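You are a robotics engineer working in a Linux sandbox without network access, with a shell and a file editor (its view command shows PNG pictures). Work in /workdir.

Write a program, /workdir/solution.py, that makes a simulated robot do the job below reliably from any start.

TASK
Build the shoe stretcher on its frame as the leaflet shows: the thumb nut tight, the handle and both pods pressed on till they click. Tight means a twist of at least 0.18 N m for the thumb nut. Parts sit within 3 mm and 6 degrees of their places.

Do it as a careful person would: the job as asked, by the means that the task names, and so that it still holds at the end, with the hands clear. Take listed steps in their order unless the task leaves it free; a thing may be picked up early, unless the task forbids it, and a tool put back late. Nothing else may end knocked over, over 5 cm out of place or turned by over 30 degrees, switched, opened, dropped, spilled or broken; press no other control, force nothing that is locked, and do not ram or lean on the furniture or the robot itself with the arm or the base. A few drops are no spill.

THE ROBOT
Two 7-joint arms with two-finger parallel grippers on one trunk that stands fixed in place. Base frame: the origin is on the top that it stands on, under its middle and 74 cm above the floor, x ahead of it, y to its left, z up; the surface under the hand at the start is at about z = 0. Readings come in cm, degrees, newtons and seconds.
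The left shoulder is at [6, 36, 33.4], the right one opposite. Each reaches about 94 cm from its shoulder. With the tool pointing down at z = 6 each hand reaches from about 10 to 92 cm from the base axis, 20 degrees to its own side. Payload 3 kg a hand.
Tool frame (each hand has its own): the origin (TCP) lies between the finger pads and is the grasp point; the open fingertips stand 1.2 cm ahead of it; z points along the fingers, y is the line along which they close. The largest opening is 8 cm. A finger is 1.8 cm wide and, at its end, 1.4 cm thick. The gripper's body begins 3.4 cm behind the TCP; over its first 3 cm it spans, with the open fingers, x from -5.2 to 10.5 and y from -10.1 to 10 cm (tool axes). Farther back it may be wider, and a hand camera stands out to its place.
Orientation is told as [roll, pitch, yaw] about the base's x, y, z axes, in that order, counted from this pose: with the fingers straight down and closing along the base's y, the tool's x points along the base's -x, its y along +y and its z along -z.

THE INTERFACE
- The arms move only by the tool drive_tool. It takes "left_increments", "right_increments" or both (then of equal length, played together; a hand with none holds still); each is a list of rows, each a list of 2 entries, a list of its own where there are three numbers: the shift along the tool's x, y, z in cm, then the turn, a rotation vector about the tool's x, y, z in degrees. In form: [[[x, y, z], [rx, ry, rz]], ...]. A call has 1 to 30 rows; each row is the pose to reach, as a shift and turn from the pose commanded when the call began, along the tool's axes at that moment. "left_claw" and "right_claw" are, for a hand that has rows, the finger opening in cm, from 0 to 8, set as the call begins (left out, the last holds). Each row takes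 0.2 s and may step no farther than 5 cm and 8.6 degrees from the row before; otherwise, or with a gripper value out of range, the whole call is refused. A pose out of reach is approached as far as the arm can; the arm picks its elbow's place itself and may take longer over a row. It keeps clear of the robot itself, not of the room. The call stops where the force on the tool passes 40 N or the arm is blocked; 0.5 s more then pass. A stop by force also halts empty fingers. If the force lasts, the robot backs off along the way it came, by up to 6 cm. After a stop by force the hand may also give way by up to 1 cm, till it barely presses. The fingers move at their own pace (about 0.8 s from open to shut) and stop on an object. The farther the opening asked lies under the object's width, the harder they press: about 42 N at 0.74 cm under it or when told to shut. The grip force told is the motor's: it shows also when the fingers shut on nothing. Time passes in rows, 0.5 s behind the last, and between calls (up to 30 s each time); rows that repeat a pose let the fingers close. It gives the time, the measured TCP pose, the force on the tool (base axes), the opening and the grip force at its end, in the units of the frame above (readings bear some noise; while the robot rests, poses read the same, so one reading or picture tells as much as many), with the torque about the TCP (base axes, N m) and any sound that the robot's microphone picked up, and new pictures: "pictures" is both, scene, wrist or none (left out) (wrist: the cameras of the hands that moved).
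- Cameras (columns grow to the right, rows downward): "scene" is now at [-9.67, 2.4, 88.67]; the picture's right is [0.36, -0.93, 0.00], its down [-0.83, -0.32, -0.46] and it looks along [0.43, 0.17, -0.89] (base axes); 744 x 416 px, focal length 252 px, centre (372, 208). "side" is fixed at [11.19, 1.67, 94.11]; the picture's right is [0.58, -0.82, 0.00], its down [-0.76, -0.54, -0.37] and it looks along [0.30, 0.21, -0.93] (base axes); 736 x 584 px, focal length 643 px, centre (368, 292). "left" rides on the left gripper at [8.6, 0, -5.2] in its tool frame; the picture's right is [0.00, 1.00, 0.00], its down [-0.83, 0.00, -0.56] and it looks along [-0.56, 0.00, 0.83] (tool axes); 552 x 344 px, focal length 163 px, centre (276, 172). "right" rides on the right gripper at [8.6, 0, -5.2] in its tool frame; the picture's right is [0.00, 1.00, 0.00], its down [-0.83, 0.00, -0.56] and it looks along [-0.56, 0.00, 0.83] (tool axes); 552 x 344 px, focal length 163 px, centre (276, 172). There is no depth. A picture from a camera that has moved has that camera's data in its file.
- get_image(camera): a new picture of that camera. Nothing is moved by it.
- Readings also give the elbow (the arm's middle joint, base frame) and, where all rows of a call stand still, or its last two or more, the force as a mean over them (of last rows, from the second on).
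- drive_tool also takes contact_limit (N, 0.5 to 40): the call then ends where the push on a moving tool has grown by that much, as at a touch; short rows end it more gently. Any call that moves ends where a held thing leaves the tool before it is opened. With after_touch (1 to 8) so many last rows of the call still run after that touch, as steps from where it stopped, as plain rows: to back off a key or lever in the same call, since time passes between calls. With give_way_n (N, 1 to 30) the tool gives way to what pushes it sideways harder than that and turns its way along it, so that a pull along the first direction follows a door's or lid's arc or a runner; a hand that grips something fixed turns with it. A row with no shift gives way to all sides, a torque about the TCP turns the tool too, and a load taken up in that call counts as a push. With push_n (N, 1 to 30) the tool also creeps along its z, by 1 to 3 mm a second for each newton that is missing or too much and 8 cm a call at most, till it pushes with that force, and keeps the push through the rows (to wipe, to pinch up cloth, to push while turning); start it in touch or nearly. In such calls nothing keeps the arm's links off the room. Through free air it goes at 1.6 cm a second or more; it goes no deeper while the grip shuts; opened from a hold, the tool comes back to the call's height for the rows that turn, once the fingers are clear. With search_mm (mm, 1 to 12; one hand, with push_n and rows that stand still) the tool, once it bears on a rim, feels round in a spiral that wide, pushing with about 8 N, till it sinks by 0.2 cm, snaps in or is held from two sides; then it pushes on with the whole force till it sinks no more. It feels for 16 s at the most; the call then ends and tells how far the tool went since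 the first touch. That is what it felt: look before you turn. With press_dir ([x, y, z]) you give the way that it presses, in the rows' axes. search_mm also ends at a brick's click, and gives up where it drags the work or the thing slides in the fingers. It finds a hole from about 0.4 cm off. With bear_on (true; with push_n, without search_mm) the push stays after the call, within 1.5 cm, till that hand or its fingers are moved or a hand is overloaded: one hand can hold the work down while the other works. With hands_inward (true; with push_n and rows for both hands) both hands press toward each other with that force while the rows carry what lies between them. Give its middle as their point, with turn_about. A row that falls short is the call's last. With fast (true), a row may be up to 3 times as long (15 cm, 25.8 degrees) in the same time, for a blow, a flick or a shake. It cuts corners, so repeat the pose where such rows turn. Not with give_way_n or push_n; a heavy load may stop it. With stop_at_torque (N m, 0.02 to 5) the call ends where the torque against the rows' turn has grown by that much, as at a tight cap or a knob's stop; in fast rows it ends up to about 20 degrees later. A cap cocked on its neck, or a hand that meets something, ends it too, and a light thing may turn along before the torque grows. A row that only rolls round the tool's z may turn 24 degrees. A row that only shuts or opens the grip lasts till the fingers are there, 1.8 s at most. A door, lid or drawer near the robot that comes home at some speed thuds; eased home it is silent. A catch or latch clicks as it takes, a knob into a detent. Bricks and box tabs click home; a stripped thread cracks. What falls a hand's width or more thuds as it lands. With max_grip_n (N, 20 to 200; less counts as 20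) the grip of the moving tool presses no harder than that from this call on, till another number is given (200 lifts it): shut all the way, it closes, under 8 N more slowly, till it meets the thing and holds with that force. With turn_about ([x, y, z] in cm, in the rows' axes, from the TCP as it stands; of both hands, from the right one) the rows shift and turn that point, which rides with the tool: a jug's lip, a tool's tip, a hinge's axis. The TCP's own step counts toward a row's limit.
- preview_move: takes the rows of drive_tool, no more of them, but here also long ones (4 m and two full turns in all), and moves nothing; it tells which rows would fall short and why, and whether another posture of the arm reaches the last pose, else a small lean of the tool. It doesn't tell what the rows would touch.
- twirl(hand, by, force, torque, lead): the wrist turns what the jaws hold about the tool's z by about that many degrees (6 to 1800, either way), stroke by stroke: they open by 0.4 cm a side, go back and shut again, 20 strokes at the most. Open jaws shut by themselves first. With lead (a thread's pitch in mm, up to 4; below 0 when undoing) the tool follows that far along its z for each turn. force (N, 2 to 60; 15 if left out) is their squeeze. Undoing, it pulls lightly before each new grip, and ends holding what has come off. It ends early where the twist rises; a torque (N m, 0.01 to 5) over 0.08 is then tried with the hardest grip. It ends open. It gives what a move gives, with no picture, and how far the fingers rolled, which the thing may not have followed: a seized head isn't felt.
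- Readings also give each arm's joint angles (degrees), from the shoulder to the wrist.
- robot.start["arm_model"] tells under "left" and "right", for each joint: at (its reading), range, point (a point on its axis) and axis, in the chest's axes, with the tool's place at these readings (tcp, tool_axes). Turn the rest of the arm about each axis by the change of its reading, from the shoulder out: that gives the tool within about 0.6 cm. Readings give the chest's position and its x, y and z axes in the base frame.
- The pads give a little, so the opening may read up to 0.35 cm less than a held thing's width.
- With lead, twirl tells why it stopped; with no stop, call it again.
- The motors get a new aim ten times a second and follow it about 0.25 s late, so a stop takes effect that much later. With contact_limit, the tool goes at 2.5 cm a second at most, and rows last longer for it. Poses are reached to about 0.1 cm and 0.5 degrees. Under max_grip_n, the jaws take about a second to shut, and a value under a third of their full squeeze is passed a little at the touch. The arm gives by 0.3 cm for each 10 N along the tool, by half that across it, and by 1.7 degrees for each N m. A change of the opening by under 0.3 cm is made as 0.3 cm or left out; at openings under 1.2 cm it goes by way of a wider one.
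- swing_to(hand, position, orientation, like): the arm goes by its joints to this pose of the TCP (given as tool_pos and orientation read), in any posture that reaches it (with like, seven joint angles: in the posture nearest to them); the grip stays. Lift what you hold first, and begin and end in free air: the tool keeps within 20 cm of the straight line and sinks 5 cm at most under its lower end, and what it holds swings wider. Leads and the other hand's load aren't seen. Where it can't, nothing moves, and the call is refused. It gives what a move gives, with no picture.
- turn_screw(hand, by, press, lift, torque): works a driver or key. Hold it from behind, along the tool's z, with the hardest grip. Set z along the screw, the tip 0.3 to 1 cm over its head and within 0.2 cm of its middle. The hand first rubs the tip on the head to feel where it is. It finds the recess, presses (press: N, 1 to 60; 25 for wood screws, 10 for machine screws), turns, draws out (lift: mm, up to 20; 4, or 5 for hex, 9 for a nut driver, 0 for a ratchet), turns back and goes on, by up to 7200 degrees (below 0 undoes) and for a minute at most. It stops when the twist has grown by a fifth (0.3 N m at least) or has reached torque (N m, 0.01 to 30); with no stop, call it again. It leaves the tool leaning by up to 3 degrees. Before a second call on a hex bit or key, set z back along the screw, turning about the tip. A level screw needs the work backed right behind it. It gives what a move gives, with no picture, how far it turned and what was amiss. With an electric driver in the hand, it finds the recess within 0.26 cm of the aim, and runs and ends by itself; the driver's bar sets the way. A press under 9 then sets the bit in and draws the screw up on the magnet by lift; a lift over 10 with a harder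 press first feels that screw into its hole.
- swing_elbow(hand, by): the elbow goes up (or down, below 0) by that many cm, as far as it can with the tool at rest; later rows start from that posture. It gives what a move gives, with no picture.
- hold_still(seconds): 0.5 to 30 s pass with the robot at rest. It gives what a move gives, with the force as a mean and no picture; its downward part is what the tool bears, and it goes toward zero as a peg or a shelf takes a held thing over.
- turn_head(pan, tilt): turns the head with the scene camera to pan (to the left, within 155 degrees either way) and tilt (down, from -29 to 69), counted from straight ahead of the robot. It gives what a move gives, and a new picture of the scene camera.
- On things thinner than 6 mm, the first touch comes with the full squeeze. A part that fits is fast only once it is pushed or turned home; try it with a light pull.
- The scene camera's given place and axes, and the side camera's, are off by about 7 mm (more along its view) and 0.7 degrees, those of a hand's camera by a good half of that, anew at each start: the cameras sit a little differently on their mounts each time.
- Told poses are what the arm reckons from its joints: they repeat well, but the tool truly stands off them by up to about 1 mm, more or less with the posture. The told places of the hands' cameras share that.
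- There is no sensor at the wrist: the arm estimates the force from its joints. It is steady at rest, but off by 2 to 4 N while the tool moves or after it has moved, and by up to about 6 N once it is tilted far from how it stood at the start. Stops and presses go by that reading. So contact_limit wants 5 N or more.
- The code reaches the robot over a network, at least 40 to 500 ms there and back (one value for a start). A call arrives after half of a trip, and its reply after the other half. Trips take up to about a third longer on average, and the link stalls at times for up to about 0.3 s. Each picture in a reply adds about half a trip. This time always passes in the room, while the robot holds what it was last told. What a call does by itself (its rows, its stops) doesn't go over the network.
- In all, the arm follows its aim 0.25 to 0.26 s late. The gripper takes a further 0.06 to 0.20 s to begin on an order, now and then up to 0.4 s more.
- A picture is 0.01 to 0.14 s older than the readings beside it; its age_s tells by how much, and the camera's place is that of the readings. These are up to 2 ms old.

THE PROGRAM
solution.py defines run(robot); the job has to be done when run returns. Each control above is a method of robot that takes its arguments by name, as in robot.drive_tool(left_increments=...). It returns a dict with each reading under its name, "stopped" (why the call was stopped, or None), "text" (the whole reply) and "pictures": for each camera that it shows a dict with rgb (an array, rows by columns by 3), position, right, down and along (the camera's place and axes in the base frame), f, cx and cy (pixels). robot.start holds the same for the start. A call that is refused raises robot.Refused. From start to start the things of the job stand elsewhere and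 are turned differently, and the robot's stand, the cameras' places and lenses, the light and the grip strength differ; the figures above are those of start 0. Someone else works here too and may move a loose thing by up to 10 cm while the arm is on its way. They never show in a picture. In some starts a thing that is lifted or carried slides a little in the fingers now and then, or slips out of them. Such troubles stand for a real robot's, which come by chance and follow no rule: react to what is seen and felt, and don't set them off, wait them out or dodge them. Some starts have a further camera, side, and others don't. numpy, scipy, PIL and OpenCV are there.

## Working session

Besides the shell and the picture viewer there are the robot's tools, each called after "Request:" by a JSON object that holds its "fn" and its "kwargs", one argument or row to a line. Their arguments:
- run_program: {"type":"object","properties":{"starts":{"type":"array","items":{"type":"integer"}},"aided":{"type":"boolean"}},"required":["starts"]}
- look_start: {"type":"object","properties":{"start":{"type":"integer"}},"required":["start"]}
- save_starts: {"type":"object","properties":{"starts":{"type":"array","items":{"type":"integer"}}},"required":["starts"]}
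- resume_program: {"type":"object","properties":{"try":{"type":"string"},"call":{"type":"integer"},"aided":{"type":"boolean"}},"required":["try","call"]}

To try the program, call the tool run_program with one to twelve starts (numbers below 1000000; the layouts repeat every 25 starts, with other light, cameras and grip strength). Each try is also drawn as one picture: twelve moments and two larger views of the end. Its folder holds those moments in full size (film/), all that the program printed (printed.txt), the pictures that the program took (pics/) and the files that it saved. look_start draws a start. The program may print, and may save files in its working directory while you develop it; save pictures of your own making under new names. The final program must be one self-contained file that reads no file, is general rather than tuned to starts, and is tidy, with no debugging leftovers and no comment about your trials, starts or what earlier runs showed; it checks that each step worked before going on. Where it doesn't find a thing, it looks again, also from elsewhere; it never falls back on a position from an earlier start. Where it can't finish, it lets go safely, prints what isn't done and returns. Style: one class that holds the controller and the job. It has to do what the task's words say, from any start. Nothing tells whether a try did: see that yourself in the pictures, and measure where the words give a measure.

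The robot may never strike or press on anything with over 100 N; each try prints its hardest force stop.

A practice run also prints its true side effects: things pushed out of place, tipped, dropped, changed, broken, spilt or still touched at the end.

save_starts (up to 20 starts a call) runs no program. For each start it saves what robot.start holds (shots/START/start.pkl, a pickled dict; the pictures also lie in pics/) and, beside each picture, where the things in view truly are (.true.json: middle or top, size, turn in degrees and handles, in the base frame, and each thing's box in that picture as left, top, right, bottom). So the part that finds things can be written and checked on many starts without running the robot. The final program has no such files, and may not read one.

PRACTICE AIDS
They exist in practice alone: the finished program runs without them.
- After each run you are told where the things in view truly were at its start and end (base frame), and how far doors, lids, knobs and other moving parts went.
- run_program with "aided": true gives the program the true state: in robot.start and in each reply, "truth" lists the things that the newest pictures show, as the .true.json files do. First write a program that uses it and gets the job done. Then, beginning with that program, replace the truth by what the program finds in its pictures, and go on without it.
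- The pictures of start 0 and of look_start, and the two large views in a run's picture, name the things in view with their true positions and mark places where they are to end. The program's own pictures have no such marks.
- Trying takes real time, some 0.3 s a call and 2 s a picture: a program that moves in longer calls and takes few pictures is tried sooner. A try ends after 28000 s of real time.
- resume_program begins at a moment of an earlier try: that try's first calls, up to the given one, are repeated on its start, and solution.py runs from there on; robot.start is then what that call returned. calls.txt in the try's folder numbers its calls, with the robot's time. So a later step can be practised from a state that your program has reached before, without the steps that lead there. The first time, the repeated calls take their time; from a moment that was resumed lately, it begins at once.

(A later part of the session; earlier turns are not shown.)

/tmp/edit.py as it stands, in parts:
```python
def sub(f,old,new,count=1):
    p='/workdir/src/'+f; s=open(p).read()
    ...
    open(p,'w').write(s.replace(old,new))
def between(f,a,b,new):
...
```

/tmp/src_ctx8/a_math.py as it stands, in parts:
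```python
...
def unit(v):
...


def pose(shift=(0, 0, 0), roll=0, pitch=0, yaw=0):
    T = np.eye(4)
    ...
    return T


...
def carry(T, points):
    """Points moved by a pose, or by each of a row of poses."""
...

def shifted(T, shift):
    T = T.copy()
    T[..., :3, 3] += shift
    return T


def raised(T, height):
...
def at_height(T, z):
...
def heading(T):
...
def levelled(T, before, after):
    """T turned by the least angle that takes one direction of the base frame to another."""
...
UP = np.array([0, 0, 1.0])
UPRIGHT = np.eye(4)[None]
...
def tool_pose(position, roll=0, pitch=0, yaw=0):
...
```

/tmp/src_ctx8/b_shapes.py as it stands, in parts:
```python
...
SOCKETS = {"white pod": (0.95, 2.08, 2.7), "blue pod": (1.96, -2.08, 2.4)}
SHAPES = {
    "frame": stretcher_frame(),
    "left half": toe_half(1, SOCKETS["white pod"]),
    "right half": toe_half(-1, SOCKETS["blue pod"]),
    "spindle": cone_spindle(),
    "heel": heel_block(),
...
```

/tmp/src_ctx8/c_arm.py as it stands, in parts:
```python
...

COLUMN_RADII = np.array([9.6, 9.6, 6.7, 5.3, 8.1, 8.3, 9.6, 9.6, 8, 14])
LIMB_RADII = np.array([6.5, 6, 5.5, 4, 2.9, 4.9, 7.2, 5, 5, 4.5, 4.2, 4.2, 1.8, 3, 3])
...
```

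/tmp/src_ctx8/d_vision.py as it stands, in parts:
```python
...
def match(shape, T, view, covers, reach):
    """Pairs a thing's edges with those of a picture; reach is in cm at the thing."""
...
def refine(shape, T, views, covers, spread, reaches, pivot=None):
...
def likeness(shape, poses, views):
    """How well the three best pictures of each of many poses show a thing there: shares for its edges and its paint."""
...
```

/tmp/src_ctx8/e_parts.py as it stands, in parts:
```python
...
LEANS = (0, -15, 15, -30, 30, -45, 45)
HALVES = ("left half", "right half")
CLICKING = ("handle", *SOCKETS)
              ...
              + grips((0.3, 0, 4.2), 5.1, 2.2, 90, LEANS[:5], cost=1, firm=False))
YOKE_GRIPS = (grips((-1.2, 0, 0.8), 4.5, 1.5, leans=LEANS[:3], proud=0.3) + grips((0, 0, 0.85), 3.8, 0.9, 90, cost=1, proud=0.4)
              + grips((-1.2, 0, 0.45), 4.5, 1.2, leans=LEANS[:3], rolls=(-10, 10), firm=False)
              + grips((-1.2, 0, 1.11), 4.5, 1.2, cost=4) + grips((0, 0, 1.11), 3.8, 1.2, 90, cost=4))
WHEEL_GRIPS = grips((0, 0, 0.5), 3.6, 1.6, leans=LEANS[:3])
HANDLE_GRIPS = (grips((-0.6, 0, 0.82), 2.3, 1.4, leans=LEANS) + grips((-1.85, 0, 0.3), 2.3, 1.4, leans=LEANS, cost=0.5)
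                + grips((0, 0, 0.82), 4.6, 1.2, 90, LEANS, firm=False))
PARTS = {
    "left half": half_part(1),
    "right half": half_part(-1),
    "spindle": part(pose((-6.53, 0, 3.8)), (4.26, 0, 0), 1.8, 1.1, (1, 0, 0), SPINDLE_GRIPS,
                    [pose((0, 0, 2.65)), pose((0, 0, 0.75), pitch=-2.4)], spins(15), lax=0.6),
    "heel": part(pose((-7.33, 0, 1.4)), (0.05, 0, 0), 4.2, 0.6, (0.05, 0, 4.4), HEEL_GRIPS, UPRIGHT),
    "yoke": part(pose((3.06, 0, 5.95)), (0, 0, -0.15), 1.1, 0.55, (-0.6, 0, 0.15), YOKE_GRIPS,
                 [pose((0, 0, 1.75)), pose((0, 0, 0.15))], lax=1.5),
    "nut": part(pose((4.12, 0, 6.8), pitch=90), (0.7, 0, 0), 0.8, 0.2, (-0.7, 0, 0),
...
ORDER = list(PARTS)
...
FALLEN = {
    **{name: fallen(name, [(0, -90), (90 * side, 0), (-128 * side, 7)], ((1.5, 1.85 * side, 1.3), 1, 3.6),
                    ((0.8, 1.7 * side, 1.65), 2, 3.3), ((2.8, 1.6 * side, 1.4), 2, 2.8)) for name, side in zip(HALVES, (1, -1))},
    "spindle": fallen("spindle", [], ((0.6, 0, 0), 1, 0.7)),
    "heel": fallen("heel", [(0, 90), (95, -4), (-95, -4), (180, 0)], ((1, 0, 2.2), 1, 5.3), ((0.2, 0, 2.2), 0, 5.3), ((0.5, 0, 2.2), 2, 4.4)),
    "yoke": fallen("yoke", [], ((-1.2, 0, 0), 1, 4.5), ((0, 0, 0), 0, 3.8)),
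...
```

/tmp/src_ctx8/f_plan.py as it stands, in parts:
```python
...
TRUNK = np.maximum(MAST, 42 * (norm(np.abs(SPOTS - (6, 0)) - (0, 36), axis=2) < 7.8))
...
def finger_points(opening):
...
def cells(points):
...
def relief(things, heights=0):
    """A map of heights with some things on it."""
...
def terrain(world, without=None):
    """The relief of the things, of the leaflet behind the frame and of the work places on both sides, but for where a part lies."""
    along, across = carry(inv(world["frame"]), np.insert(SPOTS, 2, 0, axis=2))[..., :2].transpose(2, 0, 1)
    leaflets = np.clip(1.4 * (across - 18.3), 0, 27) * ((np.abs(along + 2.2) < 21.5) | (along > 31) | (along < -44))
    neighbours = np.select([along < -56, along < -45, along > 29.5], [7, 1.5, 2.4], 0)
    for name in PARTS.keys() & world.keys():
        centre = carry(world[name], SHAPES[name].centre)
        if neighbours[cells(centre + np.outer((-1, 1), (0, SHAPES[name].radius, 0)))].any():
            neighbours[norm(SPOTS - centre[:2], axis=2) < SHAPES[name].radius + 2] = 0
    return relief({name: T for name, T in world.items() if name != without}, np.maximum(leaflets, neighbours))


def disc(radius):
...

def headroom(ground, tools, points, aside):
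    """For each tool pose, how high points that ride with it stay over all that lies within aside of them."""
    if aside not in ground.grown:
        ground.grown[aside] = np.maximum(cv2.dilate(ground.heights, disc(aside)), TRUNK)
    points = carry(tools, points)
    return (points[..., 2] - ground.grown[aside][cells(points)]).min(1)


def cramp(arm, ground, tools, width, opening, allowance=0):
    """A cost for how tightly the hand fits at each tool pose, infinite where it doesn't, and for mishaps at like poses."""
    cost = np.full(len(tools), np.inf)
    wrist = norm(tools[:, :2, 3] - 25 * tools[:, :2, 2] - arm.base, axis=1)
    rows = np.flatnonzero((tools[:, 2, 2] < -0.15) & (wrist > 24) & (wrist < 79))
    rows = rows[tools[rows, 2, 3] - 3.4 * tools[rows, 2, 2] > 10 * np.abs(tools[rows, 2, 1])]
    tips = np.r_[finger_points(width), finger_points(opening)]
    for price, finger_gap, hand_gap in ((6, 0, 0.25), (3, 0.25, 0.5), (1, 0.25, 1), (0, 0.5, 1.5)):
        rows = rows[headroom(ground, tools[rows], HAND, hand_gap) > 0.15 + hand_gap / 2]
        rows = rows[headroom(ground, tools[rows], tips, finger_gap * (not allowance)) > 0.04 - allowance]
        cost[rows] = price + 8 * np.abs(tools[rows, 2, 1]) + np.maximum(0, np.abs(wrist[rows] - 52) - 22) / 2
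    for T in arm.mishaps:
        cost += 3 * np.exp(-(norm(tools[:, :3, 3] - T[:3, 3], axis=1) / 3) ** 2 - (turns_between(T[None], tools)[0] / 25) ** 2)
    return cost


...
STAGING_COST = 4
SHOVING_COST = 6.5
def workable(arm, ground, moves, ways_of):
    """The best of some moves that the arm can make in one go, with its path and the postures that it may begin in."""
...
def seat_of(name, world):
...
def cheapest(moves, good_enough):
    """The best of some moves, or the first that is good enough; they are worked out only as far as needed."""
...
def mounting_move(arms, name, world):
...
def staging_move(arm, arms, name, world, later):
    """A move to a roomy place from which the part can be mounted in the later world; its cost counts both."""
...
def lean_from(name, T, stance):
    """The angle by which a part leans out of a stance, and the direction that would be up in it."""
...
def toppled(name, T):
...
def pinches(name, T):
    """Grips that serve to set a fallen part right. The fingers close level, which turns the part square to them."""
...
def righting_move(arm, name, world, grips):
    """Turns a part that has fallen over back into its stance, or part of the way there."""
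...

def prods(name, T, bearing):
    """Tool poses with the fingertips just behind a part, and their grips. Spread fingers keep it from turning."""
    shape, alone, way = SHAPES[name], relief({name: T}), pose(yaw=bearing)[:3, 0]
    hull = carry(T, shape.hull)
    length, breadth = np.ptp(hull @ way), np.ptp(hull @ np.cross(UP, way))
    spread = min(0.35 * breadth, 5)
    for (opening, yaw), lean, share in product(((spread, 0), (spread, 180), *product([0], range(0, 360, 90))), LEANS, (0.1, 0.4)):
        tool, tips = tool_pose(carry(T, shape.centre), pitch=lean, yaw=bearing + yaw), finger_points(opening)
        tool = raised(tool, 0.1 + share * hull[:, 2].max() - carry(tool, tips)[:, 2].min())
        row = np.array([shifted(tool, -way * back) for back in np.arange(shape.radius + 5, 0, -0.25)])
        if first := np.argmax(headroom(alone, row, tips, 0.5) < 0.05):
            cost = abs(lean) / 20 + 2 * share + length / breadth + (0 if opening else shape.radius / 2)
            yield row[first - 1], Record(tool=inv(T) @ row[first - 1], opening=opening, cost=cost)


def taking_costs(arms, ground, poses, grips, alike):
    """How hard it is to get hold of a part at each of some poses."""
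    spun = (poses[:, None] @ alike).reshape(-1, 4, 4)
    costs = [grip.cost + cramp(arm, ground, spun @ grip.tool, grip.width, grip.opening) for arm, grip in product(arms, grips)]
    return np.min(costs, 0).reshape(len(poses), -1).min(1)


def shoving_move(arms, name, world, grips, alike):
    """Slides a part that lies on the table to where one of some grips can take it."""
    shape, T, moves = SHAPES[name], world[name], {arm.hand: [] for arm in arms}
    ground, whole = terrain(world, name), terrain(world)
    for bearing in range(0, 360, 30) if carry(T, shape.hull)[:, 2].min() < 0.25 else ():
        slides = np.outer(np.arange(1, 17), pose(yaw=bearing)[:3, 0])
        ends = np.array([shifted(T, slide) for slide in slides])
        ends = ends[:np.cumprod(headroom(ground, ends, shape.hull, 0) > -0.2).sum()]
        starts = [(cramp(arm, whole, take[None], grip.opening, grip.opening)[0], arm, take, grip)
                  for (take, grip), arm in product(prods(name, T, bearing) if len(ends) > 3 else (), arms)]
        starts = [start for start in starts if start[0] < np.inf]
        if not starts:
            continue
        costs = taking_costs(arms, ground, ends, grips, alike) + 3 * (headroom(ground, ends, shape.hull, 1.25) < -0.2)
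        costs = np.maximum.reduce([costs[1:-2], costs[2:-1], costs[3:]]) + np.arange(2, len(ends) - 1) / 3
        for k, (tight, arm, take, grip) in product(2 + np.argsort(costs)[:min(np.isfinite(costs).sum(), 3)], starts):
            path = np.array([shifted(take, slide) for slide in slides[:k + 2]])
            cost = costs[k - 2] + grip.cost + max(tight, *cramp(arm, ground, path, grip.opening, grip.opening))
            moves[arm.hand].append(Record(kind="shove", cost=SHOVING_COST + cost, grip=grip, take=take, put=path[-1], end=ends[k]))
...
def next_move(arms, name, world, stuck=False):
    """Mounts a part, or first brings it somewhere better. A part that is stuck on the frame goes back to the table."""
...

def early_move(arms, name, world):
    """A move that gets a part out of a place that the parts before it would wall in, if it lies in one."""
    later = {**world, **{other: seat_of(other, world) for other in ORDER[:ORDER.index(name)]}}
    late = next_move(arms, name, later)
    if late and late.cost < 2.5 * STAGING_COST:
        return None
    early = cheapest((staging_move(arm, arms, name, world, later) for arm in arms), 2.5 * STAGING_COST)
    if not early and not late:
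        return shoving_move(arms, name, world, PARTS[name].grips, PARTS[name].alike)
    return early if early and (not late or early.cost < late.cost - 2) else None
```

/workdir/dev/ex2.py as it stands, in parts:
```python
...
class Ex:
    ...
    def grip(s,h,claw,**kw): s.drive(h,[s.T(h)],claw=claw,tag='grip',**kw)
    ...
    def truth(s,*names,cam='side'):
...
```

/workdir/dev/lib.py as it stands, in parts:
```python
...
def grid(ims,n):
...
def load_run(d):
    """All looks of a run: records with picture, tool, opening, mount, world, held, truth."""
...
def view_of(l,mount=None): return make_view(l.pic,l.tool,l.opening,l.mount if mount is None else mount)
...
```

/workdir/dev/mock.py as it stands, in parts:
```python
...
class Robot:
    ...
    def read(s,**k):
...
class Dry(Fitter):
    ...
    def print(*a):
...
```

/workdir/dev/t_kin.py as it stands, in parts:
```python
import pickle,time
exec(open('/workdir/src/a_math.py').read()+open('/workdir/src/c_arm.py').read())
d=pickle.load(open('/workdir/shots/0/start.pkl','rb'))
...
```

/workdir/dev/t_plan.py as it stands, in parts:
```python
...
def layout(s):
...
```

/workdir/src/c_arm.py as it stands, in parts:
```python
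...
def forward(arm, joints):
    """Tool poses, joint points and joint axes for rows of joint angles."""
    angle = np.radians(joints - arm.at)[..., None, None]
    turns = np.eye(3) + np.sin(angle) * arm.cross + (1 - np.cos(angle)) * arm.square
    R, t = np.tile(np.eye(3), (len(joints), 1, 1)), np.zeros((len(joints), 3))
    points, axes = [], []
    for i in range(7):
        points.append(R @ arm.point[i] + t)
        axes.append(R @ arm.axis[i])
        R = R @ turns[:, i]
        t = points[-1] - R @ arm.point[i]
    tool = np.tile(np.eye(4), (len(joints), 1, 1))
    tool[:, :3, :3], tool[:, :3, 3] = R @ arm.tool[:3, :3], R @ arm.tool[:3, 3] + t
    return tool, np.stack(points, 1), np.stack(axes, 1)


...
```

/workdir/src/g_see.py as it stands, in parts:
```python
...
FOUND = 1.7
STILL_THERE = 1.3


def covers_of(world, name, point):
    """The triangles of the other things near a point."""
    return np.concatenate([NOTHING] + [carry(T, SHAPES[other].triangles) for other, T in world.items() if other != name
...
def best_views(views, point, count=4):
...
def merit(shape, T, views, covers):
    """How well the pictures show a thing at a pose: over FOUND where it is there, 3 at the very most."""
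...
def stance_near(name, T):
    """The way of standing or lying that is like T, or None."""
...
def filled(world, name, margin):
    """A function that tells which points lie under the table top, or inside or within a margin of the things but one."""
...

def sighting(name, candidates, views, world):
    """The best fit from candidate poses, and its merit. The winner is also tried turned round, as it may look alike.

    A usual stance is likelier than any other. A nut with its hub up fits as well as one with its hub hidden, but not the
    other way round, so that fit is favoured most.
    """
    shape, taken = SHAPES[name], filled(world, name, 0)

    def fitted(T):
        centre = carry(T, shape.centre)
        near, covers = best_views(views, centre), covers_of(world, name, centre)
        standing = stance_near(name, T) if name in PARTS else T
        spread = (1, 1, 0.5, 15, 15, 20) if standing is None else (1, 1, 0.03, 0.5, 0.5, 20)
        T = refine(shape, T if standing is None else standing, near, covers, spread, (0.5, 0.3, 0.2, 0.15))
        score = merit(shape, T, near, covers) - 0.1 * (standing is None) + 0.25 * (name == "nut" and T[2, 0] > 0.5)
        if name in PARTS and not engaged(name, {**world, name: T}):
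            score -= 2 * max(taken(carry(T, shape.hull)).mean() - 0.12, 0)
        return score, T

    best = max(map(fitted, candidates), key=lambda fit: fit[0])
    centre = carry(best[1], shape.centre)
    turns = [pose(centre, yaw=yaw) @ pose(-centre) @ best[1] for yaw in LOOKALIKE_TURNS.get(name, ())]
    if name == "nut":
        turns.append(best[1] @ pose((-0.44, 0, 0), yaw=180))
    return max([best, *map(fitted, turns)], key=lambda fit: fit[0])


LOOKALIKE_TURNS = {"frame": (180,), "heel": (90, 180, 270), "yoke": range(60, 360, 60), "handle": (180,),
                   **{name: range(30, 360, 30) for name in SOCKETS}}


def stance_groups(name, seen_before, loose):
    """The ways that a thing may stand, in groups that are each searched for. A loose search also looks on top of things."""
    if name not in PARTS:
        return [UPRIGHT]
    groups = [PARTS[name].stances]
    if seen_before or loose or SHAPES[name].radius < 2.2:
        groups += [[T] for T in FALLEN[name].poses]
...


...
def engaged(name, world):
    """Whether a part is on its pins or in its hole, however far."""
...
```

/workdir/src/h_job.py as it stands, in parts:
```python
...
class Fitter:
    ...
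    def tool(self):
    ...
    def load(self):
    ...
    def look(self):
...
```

View /workdir/pics/look.png

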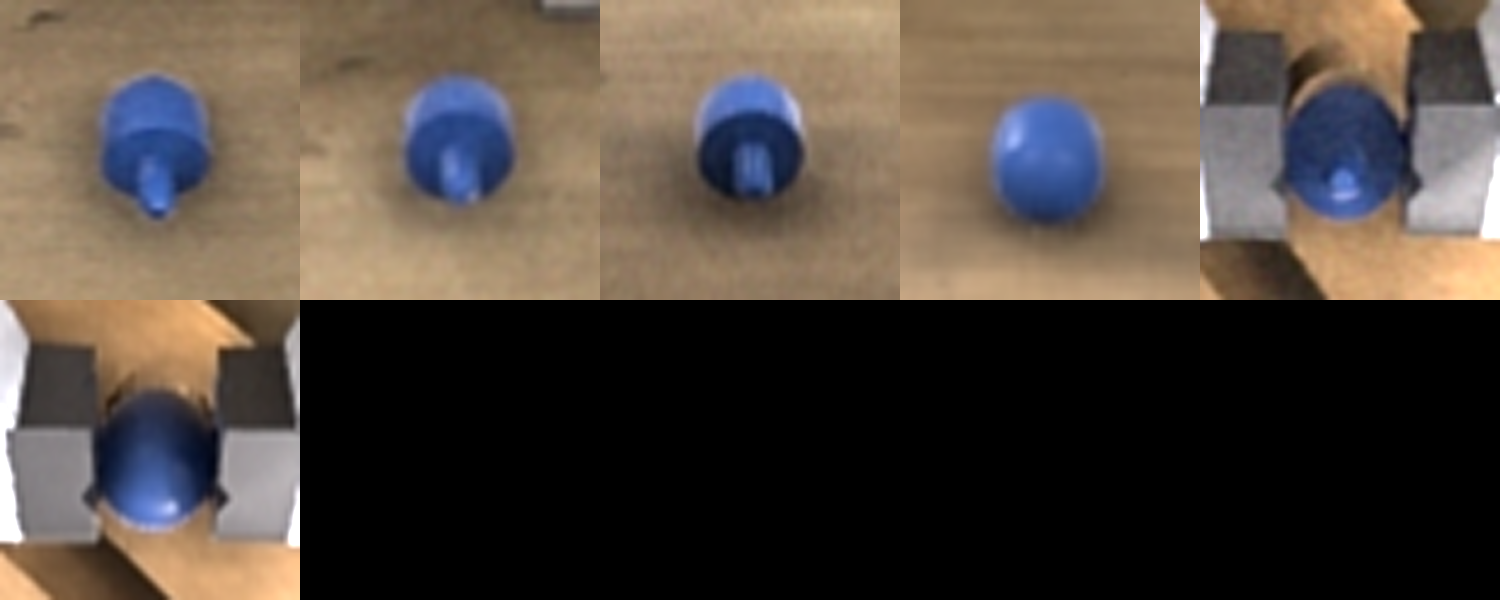

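```bash
cd /workdir; export OMP_NUM_THREADS=1; cat > dev/t_alike.py <<'E'
"""Scores of the true pose and its look-alikes in hover pictures."""
exec(open('/workdir/dev/lib.py').read())
def hovers():
    for d in sorted(glob.glob('/workdir/runs/028_*')+glob.glob('/workdir/runs/03[1-9]_*')):
        if '031_start67' in d: continue
        L=load_run(d)
        for i,l in enumerate(L):
            if l.held or i<10: continue
            for n in ('white pod','blue pod','handle','nut','yoke','heel'):
                if n not in l.truth: continue
                c=np.array(l.truth[n]['centre'])
                if not 3.5<norm(l.tool[:3,3]-c)<8 or abs(l.tool[2,3]-c[2]-4.5)>2.6: continue
                if norm((l.tool@pose((0,0,4.5)))[:3,3]-c)>2.6: continue
                nx=[m for m in L[i+1:i+5] if m.held and m.held['name']==n and 'origin' in m.held and norm(carry(m.held['origin'],SHAPES[n].centre)-c)<.7]
                if nx: yield d[14:],l,n,nx[0].held['origin']
def parts(n,T,v,W):
    s=SHAPES[n]; cov=covers_of(W,n,T[:3,3]); T=refine(s,T,[v],cov,(1,1,.03,.5,.5,20),(.5,.3,.2,.15))
    f=match(s,T,v,cov,.3); good=(f.length*f.sure*np.exp(-f.offset**2/2)).sum(); e,p=likeness(s,T[None],[v])
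    return good,f.length.sum(),e[0],p[0]
if __name__=='__main__':
  R=[]
  for d,l,n,T in hovers():
    v=view_of(l); c=carry(T,SHAPES[n].centre)
    if n=='nut': alts=[T@pose((-.44,0,0),yaw=180)]
    elif 'pod' in n: alts=[T@pose((x,0,0),yaw=180) for x in (-.42,0)]
    else: alts=[pose(c,yaw=y)@pose(-c)@T for y in LOOKALIKE_TURNS[n]]
    R.append((d,l.n,n,np.array([parts(n,X,v,l.world) for X in [T]+alts])))
  pickle.dump(R,open('/tmp/alike.pk','wb'))
E
python dev/t_alike.py; cat > /tmp/a.py <<'E'
import pickle,numpy as np
np.set_printoptions(precision=2,suppress=True,linewidth=200)
R=pickle.load(open('/tmp/alike.pk','rb'))
for n in ('blue pod','white pod','handle','nut','yoke','heel'):
    print(n)
    for d,k,m,A in R:
        if m!=n: continue
        g,t,e,p=A.T; old=g/(t+1)+e+p; ev=(g-.42*t)/t.mean()
        a=old[0]-old[1:].max(); j=1+old[1:].argmax()
        if a<.25: print(' ',d,k,'old %.2f'%a,'ev %.2f'%(ev[0]-ev[1:].max()),A[0],A[j])
    print(' of',sum(r[2]==n for r in R))
E
python /tmp/a.py
```

```text
blue pod
  028_start0 327 old 0.20 ev 0.08 [16.42 17.1   0.45  0.69] [19.48 28.94  0.37  0.83]
  028_start12 316 old 0.22 ev 0.02 [14.71 15.46  0.59  0.72] [19.38 27.94  0.48  0.82]
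  028_start2 388 old 0.18 ev 0.33 [28.62 30.58  0.55  0.84] [16.37 19.76  0.51  0.82]
  028_start5 494 old 0.16 ev 0.04 [16.64 16.94  0.56  0.7 ] [21.21 30.05  0.48  0.87]
  031_start66 313 old 0.18 ev 0.04 [15.29 25.07  0.47  0.91] [10.3  14.74  0.42  0.71]
  031_start66 315 old -0.04 ev 0.01 [14.45 18.32  0.44  0.91] [12.39 14.24  0.48  0.85]
  031_start73 292 old 0.22 ev 0.28 [27.2  30.96  0.53  0.88] [15.97 20.02  0.47  0.81]
  032_start166 288 old -0.00 ev -0.24 [17.58 19.61  0.55  0.88] [28.37 30.27  0.54  0.84]
  032_start166 293 old -0.06 ev -0.25 [16.3  16.79  0.61  0.83] [27.6  28.93  0.62  0.89]
  032_start166 361 old 0.04 ev 0.33 [27.4  29.02  0.64  0.8 ] [15.37 16.86  0.63  0.83]
  032_start168 277 old 0.22 ev 0.07 [15.91 16.28  0.65  0.64] [19.56 28.98  0.5   0.84]
 of 31
white pod
  028_start0 301 old 0.20 ev 0.05 [12.35 16.95  0.21  0.65] [16.66 29.97  0.17  0.63]
  028_start2 343 old 0.15 ev 0.02 [12.74 16.73  0.32  0.82] [17.59 29.54  0.23  0.9 ]
  031_start56 271 old 0.20 ev 0.10 [ 9.39 17.17  0.31  0.57] [12.44 30.36  0.2   0.59]
  031_start57 267 old 0.21 ev 0.10 [10.93 15.62  0.28  0.76] [13.52 27.54  0.19  0.81]
  031_start63 284 old 0.12 ev -0.03 [13.67 16.65  0.28  0.73] [19.97 29.64  0.21  0.8 ]
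  031_start66 270 old 0.13 ev 0.02 [12.84 17.09  0.2   0.7 ] [17.64 29.8   0.2   0.71]
  031_start73 38 old 0.11 ev 0.22 [24.46 29.51  0.38  0.91] [15.08 19.31  0.36  0.88]
  032_start159 259 old 0.23 ev -0.01 [13.37 15.6   0.22  0.78] [17.71 27.15  0.21  0.73]
  032_start164 36 old 0.18 ev 0.18 [21.08 28.35  0.32  0.72] [13.89 21.4   0.21  0.74]
  032_start168 239 old 0.16 ev 0.07 [13.04 16.29  0.52  0.73] [16.51 28.7   0.38  0.91]
  032_start174 308 old 0.21 ev 0.01 [14.43 16.62  0.49  0.72] [18.98 30.41  0.34  0.87]
 of 38
handle
  028_start12 257 old 0.24 ev 0.13 [35.08 39.92  0.78  0.9 ] [30.06 40.08  0.7   0.87]
  028_start19 211 old 0.25 ev 0.13 [36.04 39.94  0.77  0.89] [30.91 39.97  0.7   0.85]
  028_start2 292 old 0.10 ev 0.20 [52.97 58.91  0.71  0.85] [36.02 42.29  0.76  0.75]
  028_start5 224 old 0.23 ev 0.13 [36.94 40.9   0.78  0.89] [31.54 40.53  0.68  0.89]
  031_start56 255 old 0.20 ev 0.17 [36.74 40.69  0.79  0.85] [29.66 40.27  0.73  0.87]
  031_start57 218 old 0.16 ev 0.05 [26.32 39.81  0.76  0.81] [24.37 39.91  0.72  0.74]
  031_start59 556 old 0.15 ev 0.15 [35.88 38.86  0.78  0.83] [29.8  38.59  0.7   0.9 ]
  031_start63 231 old 0.15 ev 0.07 [29.   41.35  0.74  0.9 ] [25.96 41.1   0.66  0.91]
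  031_start64 246 old 0.20 ev 0.12 [36.84 41.31  0.78  0.91] [31.94 41.    0.73  0.87]
  031_start64 263 old 0.02 ev 0.17 [52.69 57.91  0.71  0.83] [37.48 42.05  0.76  0.79]
  031_start66 212 old 0.12 ev 0.05 [36.91 38.75  0.77  0.82] [34.92 38.85  0.72  0.8 ]
  031_start66 214 old 0.19 ev 0.05 [36.6  38.63  0.76  0.83] [34.64 38.81  0.71  0.75]
  031_start66 216 old 0.12 ev 0.05 [36.13 38.74  0.76  0.82] [34.2  38.85  0.72  0.8 ]
  032_start156 212 old 0.14 ev 0.07 [32.71 38.15  0.79  0.9 ] [29.97 37.93  0.74  0.87]
  032_start159 206 old 0.22 ev 0.13 [34.27 38.44  0.79  0.86] [29.1  38.15  0.68  0.88]
  032_start164 218 old 0.22 ev 0.11 [35.72 41.14  0.75  0.84] [31.31 41.15  0.69  0.79]
  032_start166 203 old 0.18 ev 0.10 [33.36 41.26  0.77  0.9 ] [29.45 41.53  0.72  0.87]
  032_start168 206 old 0.20 ev 0.12 [35.13 41.06  0.76  0.86] [29.99 40.8   0.66  0.87]
 of 42
nut
  028_start1 165 old 0.15 ev 0.04 [21.13 41.41  0.4   0.51] [27.37 60.8   0.25  0.56]
  028_start1 186 old 0.24 ev 0.11 [22.71 41.39  0.46  0.91] [25.29 60.65  0.34  0.91]
  031_start73 194 old 0.25 ev 0.15 [36.56 41.66  0.58  0.76] [36.38 59.95  0.49  0.85]
 of 25
yoke
 of 22
heel
 of 26
```

```bash
cd /workdir; export OMP_NUM_THREADS=1; cat > /tmp/e5.py <<'E'
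exec(open('/tmp/edit.py').read())
between('g_see.py','def sighting(','def stance_groups(','''def sighting(name, candidates, views, world):
    """The best fit from candidate poses, and its merit. The winner is also tried turned round, as it may look alike.

    A usual stance is likelier than any other, and so is the way round that the part was seen before. A hub, bore or peg
    that faces the camera fits nearly as well when taken to face away, but not the other way round, so that is favoured.
    """
    shape, taken = SHAPES[name], filled(world, name, 0)

    def fitted(T):
        centre = carry(T, shape.centre)
        near, covers = best_views(views, centre), covers_of(world, name, centre)
        standing = stance_near(name, T) if name in PARTS else T
        spread = (1, 1, 0.5, 15, 15, 20) if standing is None else (1, 1, 0.03, 0.5, 0.5, 20)
        T = refine(shape, T if standing is None else standing, near, covers, spread, (0.5, 0.3, 0.2, 0.15))
        facing = np.mean([max(unit(view.camera[:3, 3] - centre) @ T[:3, 0], 0) for view in near])
        score = merit(shape, T, near, covers) - 0.1 * (standing is None) + FACING_BONUS.get(name, 0) * facing
        if name in world and T[:3, 0] @ world[name][:3, 0] < -0.2:
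            score -= 0.1
        if name in PARTS and not engaged(name, {**world, name: T}):
            score -= 2 * max(taken(carry(T, shape.hull)).mean() - 0.12, 0)
        return score, T

    best = max(map(fitted, candidates), key=lambda fit: fit[0])
    centre = carry(best[1], shape.centre)
    turns = [pose(centre, yaw=yaw) @ pose(-centre) @ best[1] for yaw in LOOKALIKE_TURNS.get(name, ())]
    if name == "nut":
        turns.append(best[1] @ pose((-0.44, 0, 0), yaw=180))
    return max([best, *map(fitted, turns)], key=lambda fit: fit[0])


''')
sub('g_see.py','''STILL_THERE = 1.3
''','''STILL_THERE = 1.3
LOOKALIKE_TURNS = {"frame": (180,), "heel": (90, 180, 270), "yoke": range(60, 360, 60), "handle": (180,),
                   **{name: range(30, 360, 30) for name in SOCKETS}}
FACING_BONUS = {"nut": 0.32, **dict.fromkeys(CLICKING, 0.08)}
''')
sub('c_arm.py','np.array([9.6, 9.6, 6.7, 5.3, 8.1, 8.3, 9.6, 9.6, 8, 14])','np.array([9.6, 9.6, 6.7, 5.3, 8.1, 8.3, 12, 12, 9, 14])')
sub('f_plan.py','1.4 * (across - 18.3)','1.4 * (across - 17.7)')
E
python /tmp/e5.py; cat > dev/t_drop.py <<'E'
"""Monte Carlo: parts dropped along their way; is there a plan?"""
exec(open('/workdir/dev/t_plan.py').read().split("if __name__")[0])
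def cases(k,rng,count):
    W=layout(k); use=arms if norm(W['frame'][:2,3]-arms[1].base)<75 else arms[:1]
    for n in ORDER:
        a,b=W[n][:3,3],seat_of(n,W)[:3,3]; g=terrain(W,n); made=0; sh=SHAPES[n]
        rolls=n in ('wheel','handle','white pod','blue pod','nut','spindle')
        for _ in range(300):
            if made==count: break
            p=a+(b-a)*rng.uniform(0,1)+rng.normal(size=3)*(3 if rolls else 1.3)
            st=PARTS[n].stances[-1]
            if FALLEN[n].poses and rng.uniform()<{'wheel':.5,'nut':.5}.get(n,.2): st=FALLEN[n].poses[rng.integers(len(FALLEN[n].poses)) if 'half' not in n else rng.integers(1,3)]
            yaw=rng.uniform(0,360) if n not in ('yoke','spindle',*HALVES) else heading(W[n])+rng.normal()*20
            T=pose((*p[:2],0),yaw=yaw)@st
            if headroom(g,T[None],sh.cloud,0)[0]>-.1 and p[0]>5: made+=1; yield use,n,{**W,n:T}
        W[n]=seat_of(n,W)
def chain(use,n,W):
    o=''
    for _ in range(5):
        m=next_move(use,n,W)
        if not m: return False,o
        o+=m.kind[:2]+'%.0f '%m.cost
        if m.kind=='mount': return True,o
        W={**W,n:m.end}
    return False,o+'loop'
if __name__=='__main__':
  bad=[]; tot=Counter()
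  for k in eval(sys.argv[1]):
    for use,n,W in cases(k,np.random.default_rng(k),int(sys.argv[2])):
        if len(sys.argv)>4 and not any(x in n for x in sys.argv[4].split(',')): continue
        t=time.time(); ok,o=chain(use,n,W); tot[n]+=1
        if not ok:
            bad.append((k,n,W)); print(k,n,carry(inv(W['frame']),carry(W[n],SHAPES[n].centre)).round(1),'hd %.0f'%heading(W[n]),'top' if toppled(n,W[n]) else '',o,flush=True)
  print(dict(tot),len(bad)); pickle.dump(bad,open('/tmp/drop%s.pk'%sys.argv[3],'wb'))
E
(timeout 560 python dev/t_drop.py "range(0,12,2)" 2 a > /tmp/da.txt & timeout 560 python dev/t_drop.py "range(14,25,2)" 2 b > /tmp/db.txt; wait); cat /tmp/da.txt /tmp/db.txt
```

```text
0 spindle [-3.2 -5.9  0.8] hd -83  
0 yoke [-2.5  5.5  0.2] hd -117  
0 yoke [-5.1  5.7  0.2] hd -117  
0 nut [2.1 4.9 0.7] hd -148 top 
0 blue pod [-7.3 -4.5  0.8] hd -117  
2 nut [ 0.4 -5.9  0.7] hd 43 top ri21 
2 white pod [-7.8 -7.5  0.8] hd 178  sh11 sh11 sh12 sh11 sh12 loop
2 white pod [-2.6 -7.3  0.8] hd -77  sh14 sh14 sh14 sh14 sh14 loop
14 spindle [-7.2 -5.6  0.8] hd -99  
14 nut [7.8 6.5 0.7] hd 34 top ri25 
16 yoke [-3.9  6.3  0.1] hd -91  
16 yoke [-6.4  6.3  0.2] hd -71  
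16 nut [17.2  1.8  0.7] hd 156 top ri20 sh28 sh26 sh26 sh26 loop
```

```bash
cd /workdir; export OMP_NUM_THREADS=1; cat > dev/t_drop1.py <<'E'
"""One drop case in detail: t_drop1.py layout name index"""
exec(open('/workdir/dev/t_drop.py').read().split("if __name__")[0].replace('__name__','"x"'))
def case(k,name,i): return [c for c in cases(k,np.random.default_rng(k),2) if c[1]==name][i]
def top(W,n,size=330):
    g=terrain(W,n); im=cv2.applyColorMap(np.uint8(np.clip(g.heights*35+40*(g.heights>0),0,255)),cv2.COLORMAP_BONE)
    im[cells(carry(W[n],SHAPES[n].cloud))]=(0,0,255)
    i,j=cells(W['frame'][:3,3]); return cv2.resize(im[max(i-130,0):i+100,j-120:j+150][::-1,::-1],None,fx=1.6,fy=1.6,interpolation=cv2.INTER_NEAREST)
def show(m): return m and '%s %s c%.1f take %s %s put %s %s o%.1f'%(m.arm.hand,m.kind,m.cost,m.take[:3,3],ori(m.take),m.put[:3,3],ori(m.put),m.grip.opening)
E
cat > /tmp/b.py <<'E'
exec(open('/workdir/dev/t_drop1.py').read())
ims=[]
for a in [(0,'spindle',0),(0,'spindle',1),(0,'yoke',0),(0,'nut',0),(0,'nut',1),(0,'blue pod',0),(0,'blue pod',1),(2,'white pod',0),(2,'white pod',1)]:
    use,n,W=case(*a); ims.append(top(W,n)); print(a,carry(inv(W['frame']),carry(W[n],SHAPES[n].centre)).round(1))
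cv2.imwrite('/workdir/pics/look.png',grid(ims,3))
for a in [(2,'nut',0),(2,'nut',1),(2,'white pod',0)]:
    use,n,W=case(*a); print(a,W[n][:3,3],W[n][2,:3])
    for _ in range(3):
        t=time.time(); m=next_move(use,n,W); print('  ',show(m),m and (m.end[:3,3],m.end[2,:3]),'%.0fs'%(time.time()-t))
        if not m or m.kind=='mount': break
        W={**W,n:m.end}
E
python /tmp/b.py
```

```text
Traceback (most recent call last):
  File "/tmp/b.py", line 1, in <module>
    exec(open('/workdir/dev/t_drop1.py').read())
    ~~~~^^^^^^^^^^^^^^^^^^^^^^^^^^^^^^^^^^^^^^^^
  File "<string>", line 2, in <module>
  File "<string>", line 2
    exec(open('/workdir/dev/t_plan.py').read().split("
                                                     ^
SyntaxError: unterminated string literal (detected at line 2)
```

```bash
cd /workdir; export OMP_NUM_THREADS=1; python - <<'E'
s=open('dev/t_drop1.py').read().replace('''.split("if __name__")[0].replace('__name__','"x"')''','''.rsplit("\\nif __name__",1)[0]''')
open('dev/t_drop1.py','w').write(s)
E
python /tmp/b.py
```

```text
(0, 'spindle', 0) [-3.2 -5.9  0.8]
(0, 'spindle', 1) [-5.7 -6.2  0.8]
(0, 'yoke', 0) [-2.5  5.5  0.2]
(0, 'nut', 0) [2.1 4.9 0.7]
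(0, 'nut', 1) [3.2 6.  0.7]
(0, 'blue pod', 0) [-7.3 -4.5  0.8]
(0, 'blue pod', 1) [ 1.7 -7.3  0.8]
(2, 'white pod', 0) [-7.8 -7.5  0.8]
(2, 'white pod', 1) [-2.6 -7.3  0.8]
(2, 'nut', 0) [23.83 -1.7   0.7 ] [-1.  0.  0.]
   left mount c0.0 take [23.83 -1.7   1.5 ] 0,0,-14 put [36.5   5.68  7.6 ] 0,0,-15 o3.6 (array([36.5 ,  5.68,  6.8 ]), array([-1., -0.,  0.])) 0s
(2, 'nut', 1) [30.58  9.4   0.7 ] [1. 0. 0.]
   right right c21.5 take [30.58  9.4   1.5 ] 0,-20,-2 put [20.4   4.13  1.69] 0,50,30 o3.8 (array([19.75,  3.75,  1.42]), array([ 0.34, -0.  , -0.94])) 3s
   None None 5s
(2, 'white pod', 0) [29.02 17.58  0.8 ] [0. 0. 1.]
   right shove c11.1 take [29.01 14.47  1.6 ] 0,15,180 put [29.01 18.47  1.6 ] 0,15,180 o0.0 (array([29.02, 20.58,  0.8 ]), array([0., 0., 1.])) 18s
   right shove c11.1 take [29.01 17.47  1.6 ] 0,15,180 put [29.01 21.47  1.6 ] 0,15,180 o0.0 (array([29.02, 23.58,  0.8 ]), array([0., 0., 1.])) 21s
   right shove c11.9 take [29.01 26.94  1.89] 0,0,0 put [29.01 22.94  1.89] 0,0,0 o0.0 (array([29.02, 20.58,  0.8 ]), array([0., 0., 1.])) 22s
```

View /workdir/pics/look.png

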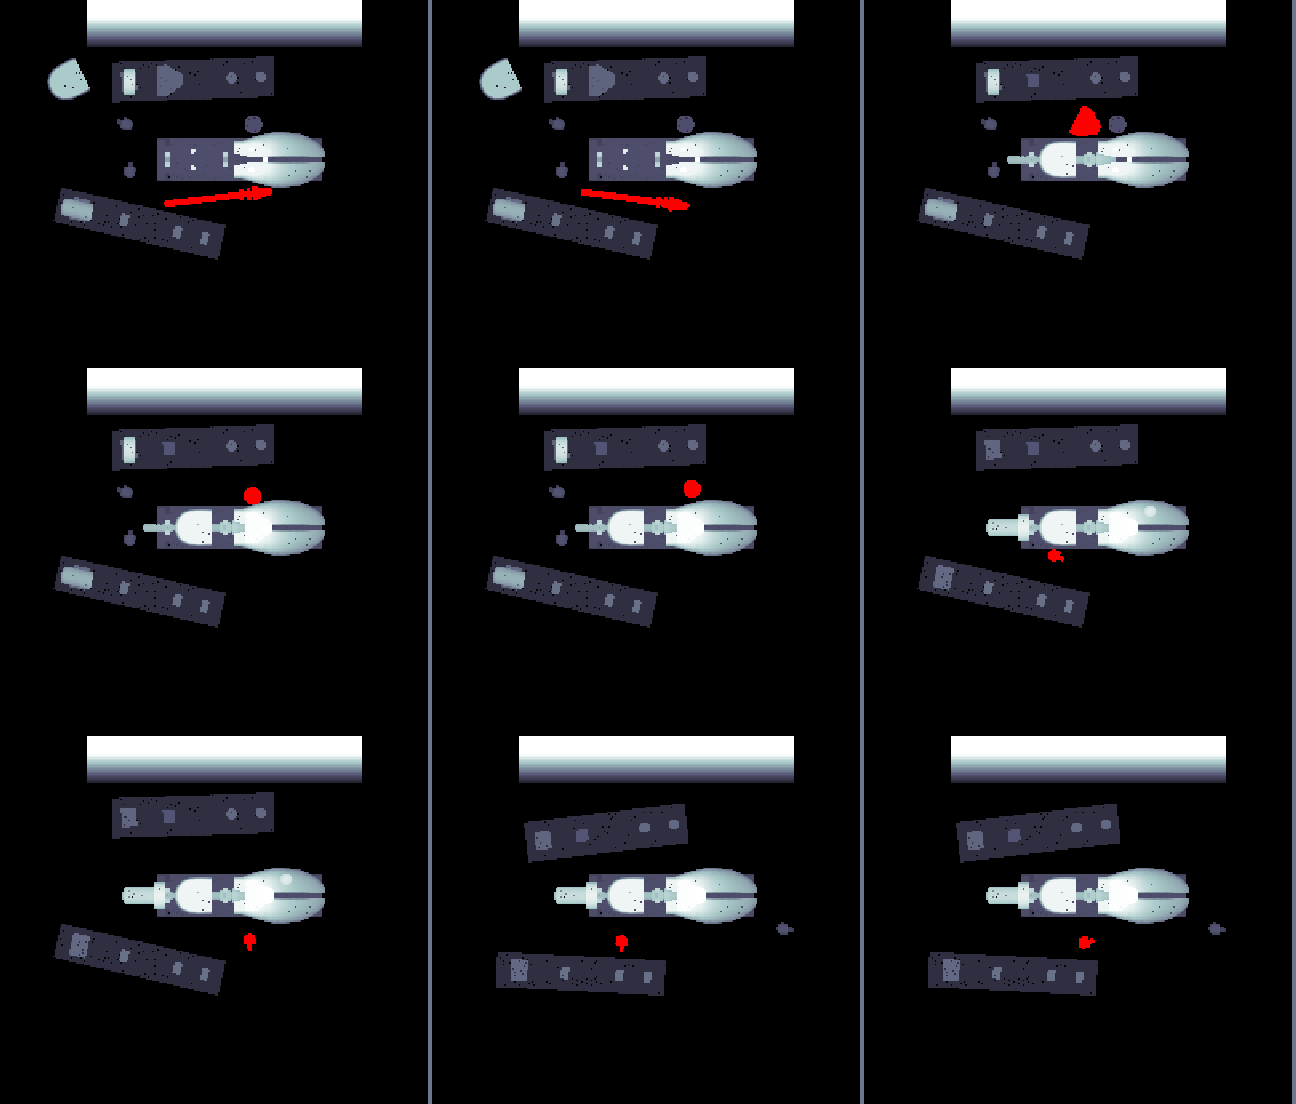

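```bash
cd /workdir; export OMP_NUM_THREADS=1; cat > /tmp/e6.py <<'E'
exec(open('/tmp/edit.py').read())
between('f_plan.py','def headroom(','def cramp(','''def clearances(ground, poses, points, aside):
    """For each pose, how high each of some points that ride with it stays over all that lies within aside of it."""
    if aside not in ground.grown:
        ground.grown[aside] = np.maximum(cv2.dilate(ground.heights, disc(aside)), TRUNK)
    points = carry(poses, points)
    return points[..., 2] - ground.grown[aside][cells(points)]


def headroom(ground, poses, points, aside):
    return clearances(ground, poses, points, aside).min(1)


''')
between('f_plan.py','def prods(','def early_move(','''def prods(name, T, bearing):
    """Tool poses with the fingertips just behind a part, and their grips. Spread fingers keep it from turning."""
    shape, alone, way = SHAPES[name], relief({name: T}), pose(yaw=bearing)[:3, 0]
    hull = carry(T, shape.hull)
    length, breadth = np.ptp(hull @ way), np.ptp(hull @ np.cross(UP, way))
    spread = min(0.35 * breadth, 5)
    for (opening, yaw), lean, share in product(((spread, 0), (spread, 180), *product([0], range(0, 360, 90))), LEANS, (0.1, 0.55)):
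        tool, tips = tool_pose(carry(T, shape.centre), pitch=lean, yaw=bearing + yaw), finger_points(opening)
        tool = raised(tool, 0.1 + hull[:, 2].min() + share * np.ptp(hull[:, 2]) * (np.ptp(hull[:, 2]) > 1) - carry(tool, tips)[:, 2].min())
        row = shifted(tool, -np.outer(np.arange(shape.radius + 5, 0, -0.25), way))
        if first := np.argmax(headroom(alone, row, tips, 0.5) < 0.05):
            cost = abs(lean) / 20 + 2 * share + min(length / breadth, 4) + (0 if opening else shape.radius / 2)
            yield row[first - 1], Record(tool=inv(T) @ row[first - 1], opening=opening, cost=cost)


def taking_costs(arms, ground, T, slides, grips, alike):
    """How hard it is to get hold of a part after each of some slides."""
    costs = np.full(len(slides), np.inf)
    for grip, arm in product(sorted(grips, key=lambda grip: grip.cost), arms):
        tools = T @ alike @ grip.tool
        for tool in tools[(tools[:, 2, 2] < -0.5) & (np.abs(tools[:, 2, 1]) < 0.19)]:
            if len(rows := np.flatnonzero(costs > grip.cost + 2)):
                costs[rows] = np.minimum(costs[rows], grip.cost + cramp(arm, ground, shifted(tool, slides[rows]), grip.width, grip.opening))
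    return costs


def slidable(ground, name, T, slides):
    """After which slides a part no more than grazes other things, beyond what it seems to do now."""
    sunk = (clearances(ground, shifted(T, np.r_[np.zeros((1, 3)), slides]), SHAPES[name].hull, 0) < -0.2).mean(1)
    return sunk[1:] < sunk[0] + 0.03


def distances_to_room(ground, name, T):
    """For slides of up to 30 cm each way, how far a part then still is from open ground, going round things."""
    slides = np.mgrid[-30:31, -30:31, 0:1].reshape(3, -1).T
    free = slidable(ground, name, T, slides).reshape(61, 61)
    far = np.float32(99 * (headroom(ground, shifted(T, slides), SHAPES[name].hull[::4], 6) < -0.5)).reshape(61, 61)
    for _ in range(50):
        far = np.where(free, np.minimum(far, cv2.erode(far, None) + 1), 99)
    return far


def shoving_move(arms, name, world, grips, alike):
    """Slides a part that lies on the table to where one of some grips can take it, or else part of the way to open ground."""
    shape, T, moves = SHAPES[name], world[name], {arm.hand: [] for arm in arms}
    ground, whole = terrain(world, name), terrain(world)
    far = distances_to_room(ground, name, T)
    for bearing in range(0, 360, 15) if carry(T, shape.hull)[:, 2].min() < 0.65 else ():
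        slides = np.outer(np.arange(1, 25), pose(yaw=bearing)[:3, 0])
        slides = slides[:np.cumprod(slidable(ground, name, T, slides)).sum()]
        starts = [(cramp(arm, whole, take[None], grip.opening, grip.opening)[0], arm, take, grip)
                  for (take, grip), arm in product(prods(name, T, bearing) if len(slides) > 2 else (), arms)]
        starts = [start for start in starts if start[0] < np.inf]
        if not starts:
            continue
        goals = taking_costs(arms, ground, T, slides, grips, alike) + 3 * (headroom(ground, shifted(T, slides), shape.hull, 1.25) < -0.5)
        goals = np.maximum.reduce([goals[:-2], goals[1:-1], goals[2:]])
        left = far[tuple(np.round(slides[1:-1, :2] + 30).astype(int).T)]
        goals = np.minimum(goals, np.where(left < far[30, 30] - 1.5, 14 + left, np.inf)) + np.arange(len(goals)) / 3
        for tight, arm, take, grip in starts if goals.min() < np.inf else ():
            path = shifted(take, slides[:goals.argmin() + 3])
            tights = np.maximum.accumulate(cramp(arm, ground, path, grip.opening, grip.opening).clip(min=tight))[2:]
            costs = SHOVING_COST + grip.cost + goals[:len(tights)] + tights
            k = costs.argmin()
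            moves[arm.hand].append(Record(kind="shove", cost=costs[k], grip=grip, take=take, put=path[k + 2], end=shifted(T, slides[k + 1])))
    return cheapest((workable(arm, ground, moves[arm.hand], lambda move: [[]]) for arm in arms), 0)


def lifting_move(arms, name, world, stuck=False):
    """Mounts a part, or first puts it down somewhere better. A part that is stuck on the frame goes back to the table."""
    def moves():
        yield None if stuck else mounting_move(arms, name, world)
        yield from (staging_move(arm, arms, name, world, world) for arm in arms)

    return cheapest(moves(), STAGING_COST + 3)


def next_move(arms, name, world, stuck=False):
    """The next thing to do with a part: lift it, set it right or, where the hand has too little room for that, shove it."""
    best = lifting_move(arms, name, world, stuck)
    if best and (best.cost < SHOVING_COST + 6 or toppled(name, world[name])):
        return best
    if toppled(name, world[name]):
        grips = list(pinches(name, world[name]))
        return cheapest((righting_move(arm, name, world, grips) for arm in arms), 0) or shoving_move(arms, name, world, grips[::3], UPRIGHT)
    shove = shoving_move(arms, name, world, PARTS[name].grips, PARTS[name].alike)
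    if best and shove:
        then = lifting_move(arms, name, {**world, name: shove.end})
        return shove if then and then.cost + SHOVING_COST < best.cost else best
    return best or shove


''')
sub('a_math.py','''def shifted(T, shift):
    T = T.copy()
''','''def shifted(T, shift):
    """Poses shifted in the base frame; a row of shifts makes a row of poses."""
    T = T + np.zeros(np.shape(shift)[:-1] + (1, 1))
''')
between('e_parts.py','YOKE_GRIPS =','WHEEL_GRIPS =','''YOKE_GRIPS = (grips((-1.2, 0, 0.8), 4.5, 1.5, leans=LEANS[:3], proud=0.3) + grips((0, 0, 0.85), 3.8, 0.9, 90, cost=1, proud=0.4)
              + grips((-1.2, 0, 0.45), 4.5, 1.2, leans=LEANS[:3], rolls=(-10, 10), firm=False)
              + [grip for x, y, width, yaw in ((-1.2, 0, 4.5, 0), (0, 0, 3.8, 90), (-0.68, -0.33, 4.5, -33), (-0.68, 0.33, 4.5, 33))
                 for grip in grips((x, y, 1.11), width, 1.2, yaw, LEANS[:5], cost=4, firm=False)])
''')
sub('e_parts.py','[pose((0, 0, 1.75)), pose((0, 0, 0.15))], lax=1.5)','[pose((0, 0, 1.75)), pose((0, 0, 0.15))], drop=0.2, lax=1.5)')
s=open('/workdir/dev/t_drop.py').read()
s=s.replace("        W={**W,n:m.end}\n","""        E=m.end
        if m.kind=='right':
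            st=min([PARTS[n].stances[-1],*FALLEN[n].poses[:1]],key=lambda s:lean_from(n,E,s)[0]); E=at_height(levelled(E,lean_from(n,E,st)[1],UP),st[2,3])
        W={**W,n:E}
""").replace("range(5):\n        m=next","range(7):\n        m=next")
open('/workdir/dev/t_drop.py','w').write(s)
E
python /tmp/e6.py; cat > /tmp/b.py <<'E'
exec(open('/workdir/dev/t_drop1.py').read())
for a in eval(sys.argv[1]):
    use,n,W=case(*a); t=time.time(); print(a,carry(inv(W['frame']),carry(W[n],SHAPES[n].centre)).round(1),chain(use,n,W),'%.0fs'%(time.time()-t),flush=True)
E
(timeout 560 python /tmp/b.py "[(0,'spindle',0),(0,'yoke',0),(0,'yoke',1),(0,'nut',0),(0,'blue pod',0),(2,'nut',1)]" & timeout 560 python /tmp/b.py "[(2,'white pod',0),(14,'spindle',0),(14,'spindle',1),(14,'nut',0),(14,'nut',1),(16,'yoke',0),(16,'yoke',1),(16,'nut',0),(16,'nut',1)]"; wait)
```

```text
(0, 'spindle', 0) [-3.2 -5.9  0.8] (True, 'sh20 st5 mo0 ') 8s
(0, 'yoke', 0) [-2.5  5.5  0.2] (False, '') 2s
(0, 'yoke', 1) [-5.1  5.7  0.2] (False, 'sh44 sh45 ') 7s
(0, 'nut', 0) [2.1 4.9 0.7] (False, '') 7s
(0, 'blue pod', 0) [-7.3 -4.5  0.8] (True, 'sh25 st10 mo2 ') 14s
(2, 'nut', 1) [ 0.4 -5.9  0.7] (True, 'ri21 ri15 mo0 ') 6s
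(2, 'white pod', 0) [-7.8 -7.5  0.8] (True, 'st19 mo13 ') 59s
(14, 'spindle', 0) [-7.4 -7.3  0.8] (True, 'sh24 st6 mo0 ') 7s
(14, 'spindle', 1) [-7.2 -5.6  0.8] (True, 'sh23 st6 mo0 ') 7s
(14, 'nut', 0) [6.6 9.4 0.7] (True, 'ri22 ri12 mo0 ') 6s
(14, 'nut', 1) [7.8 6.5 0.7] (True, 'ri25 ri13 mo0 ') 8s
(16, 'yoke', 0) [-3.9  6.3  0.1] (False, 'sh24 sh19 ') 52s
(16, 'yoke', 1) [-6.4  6.3  0.2] (False, '') 2s
(16, 'nut', 0) [16.6 -6.1  0.7] (True, 'mo0 ') 0s
(16, 'nut', 1) [17.2  1.8  0.7] (True, 'ri20 ri20 mo0 ') 6s
```

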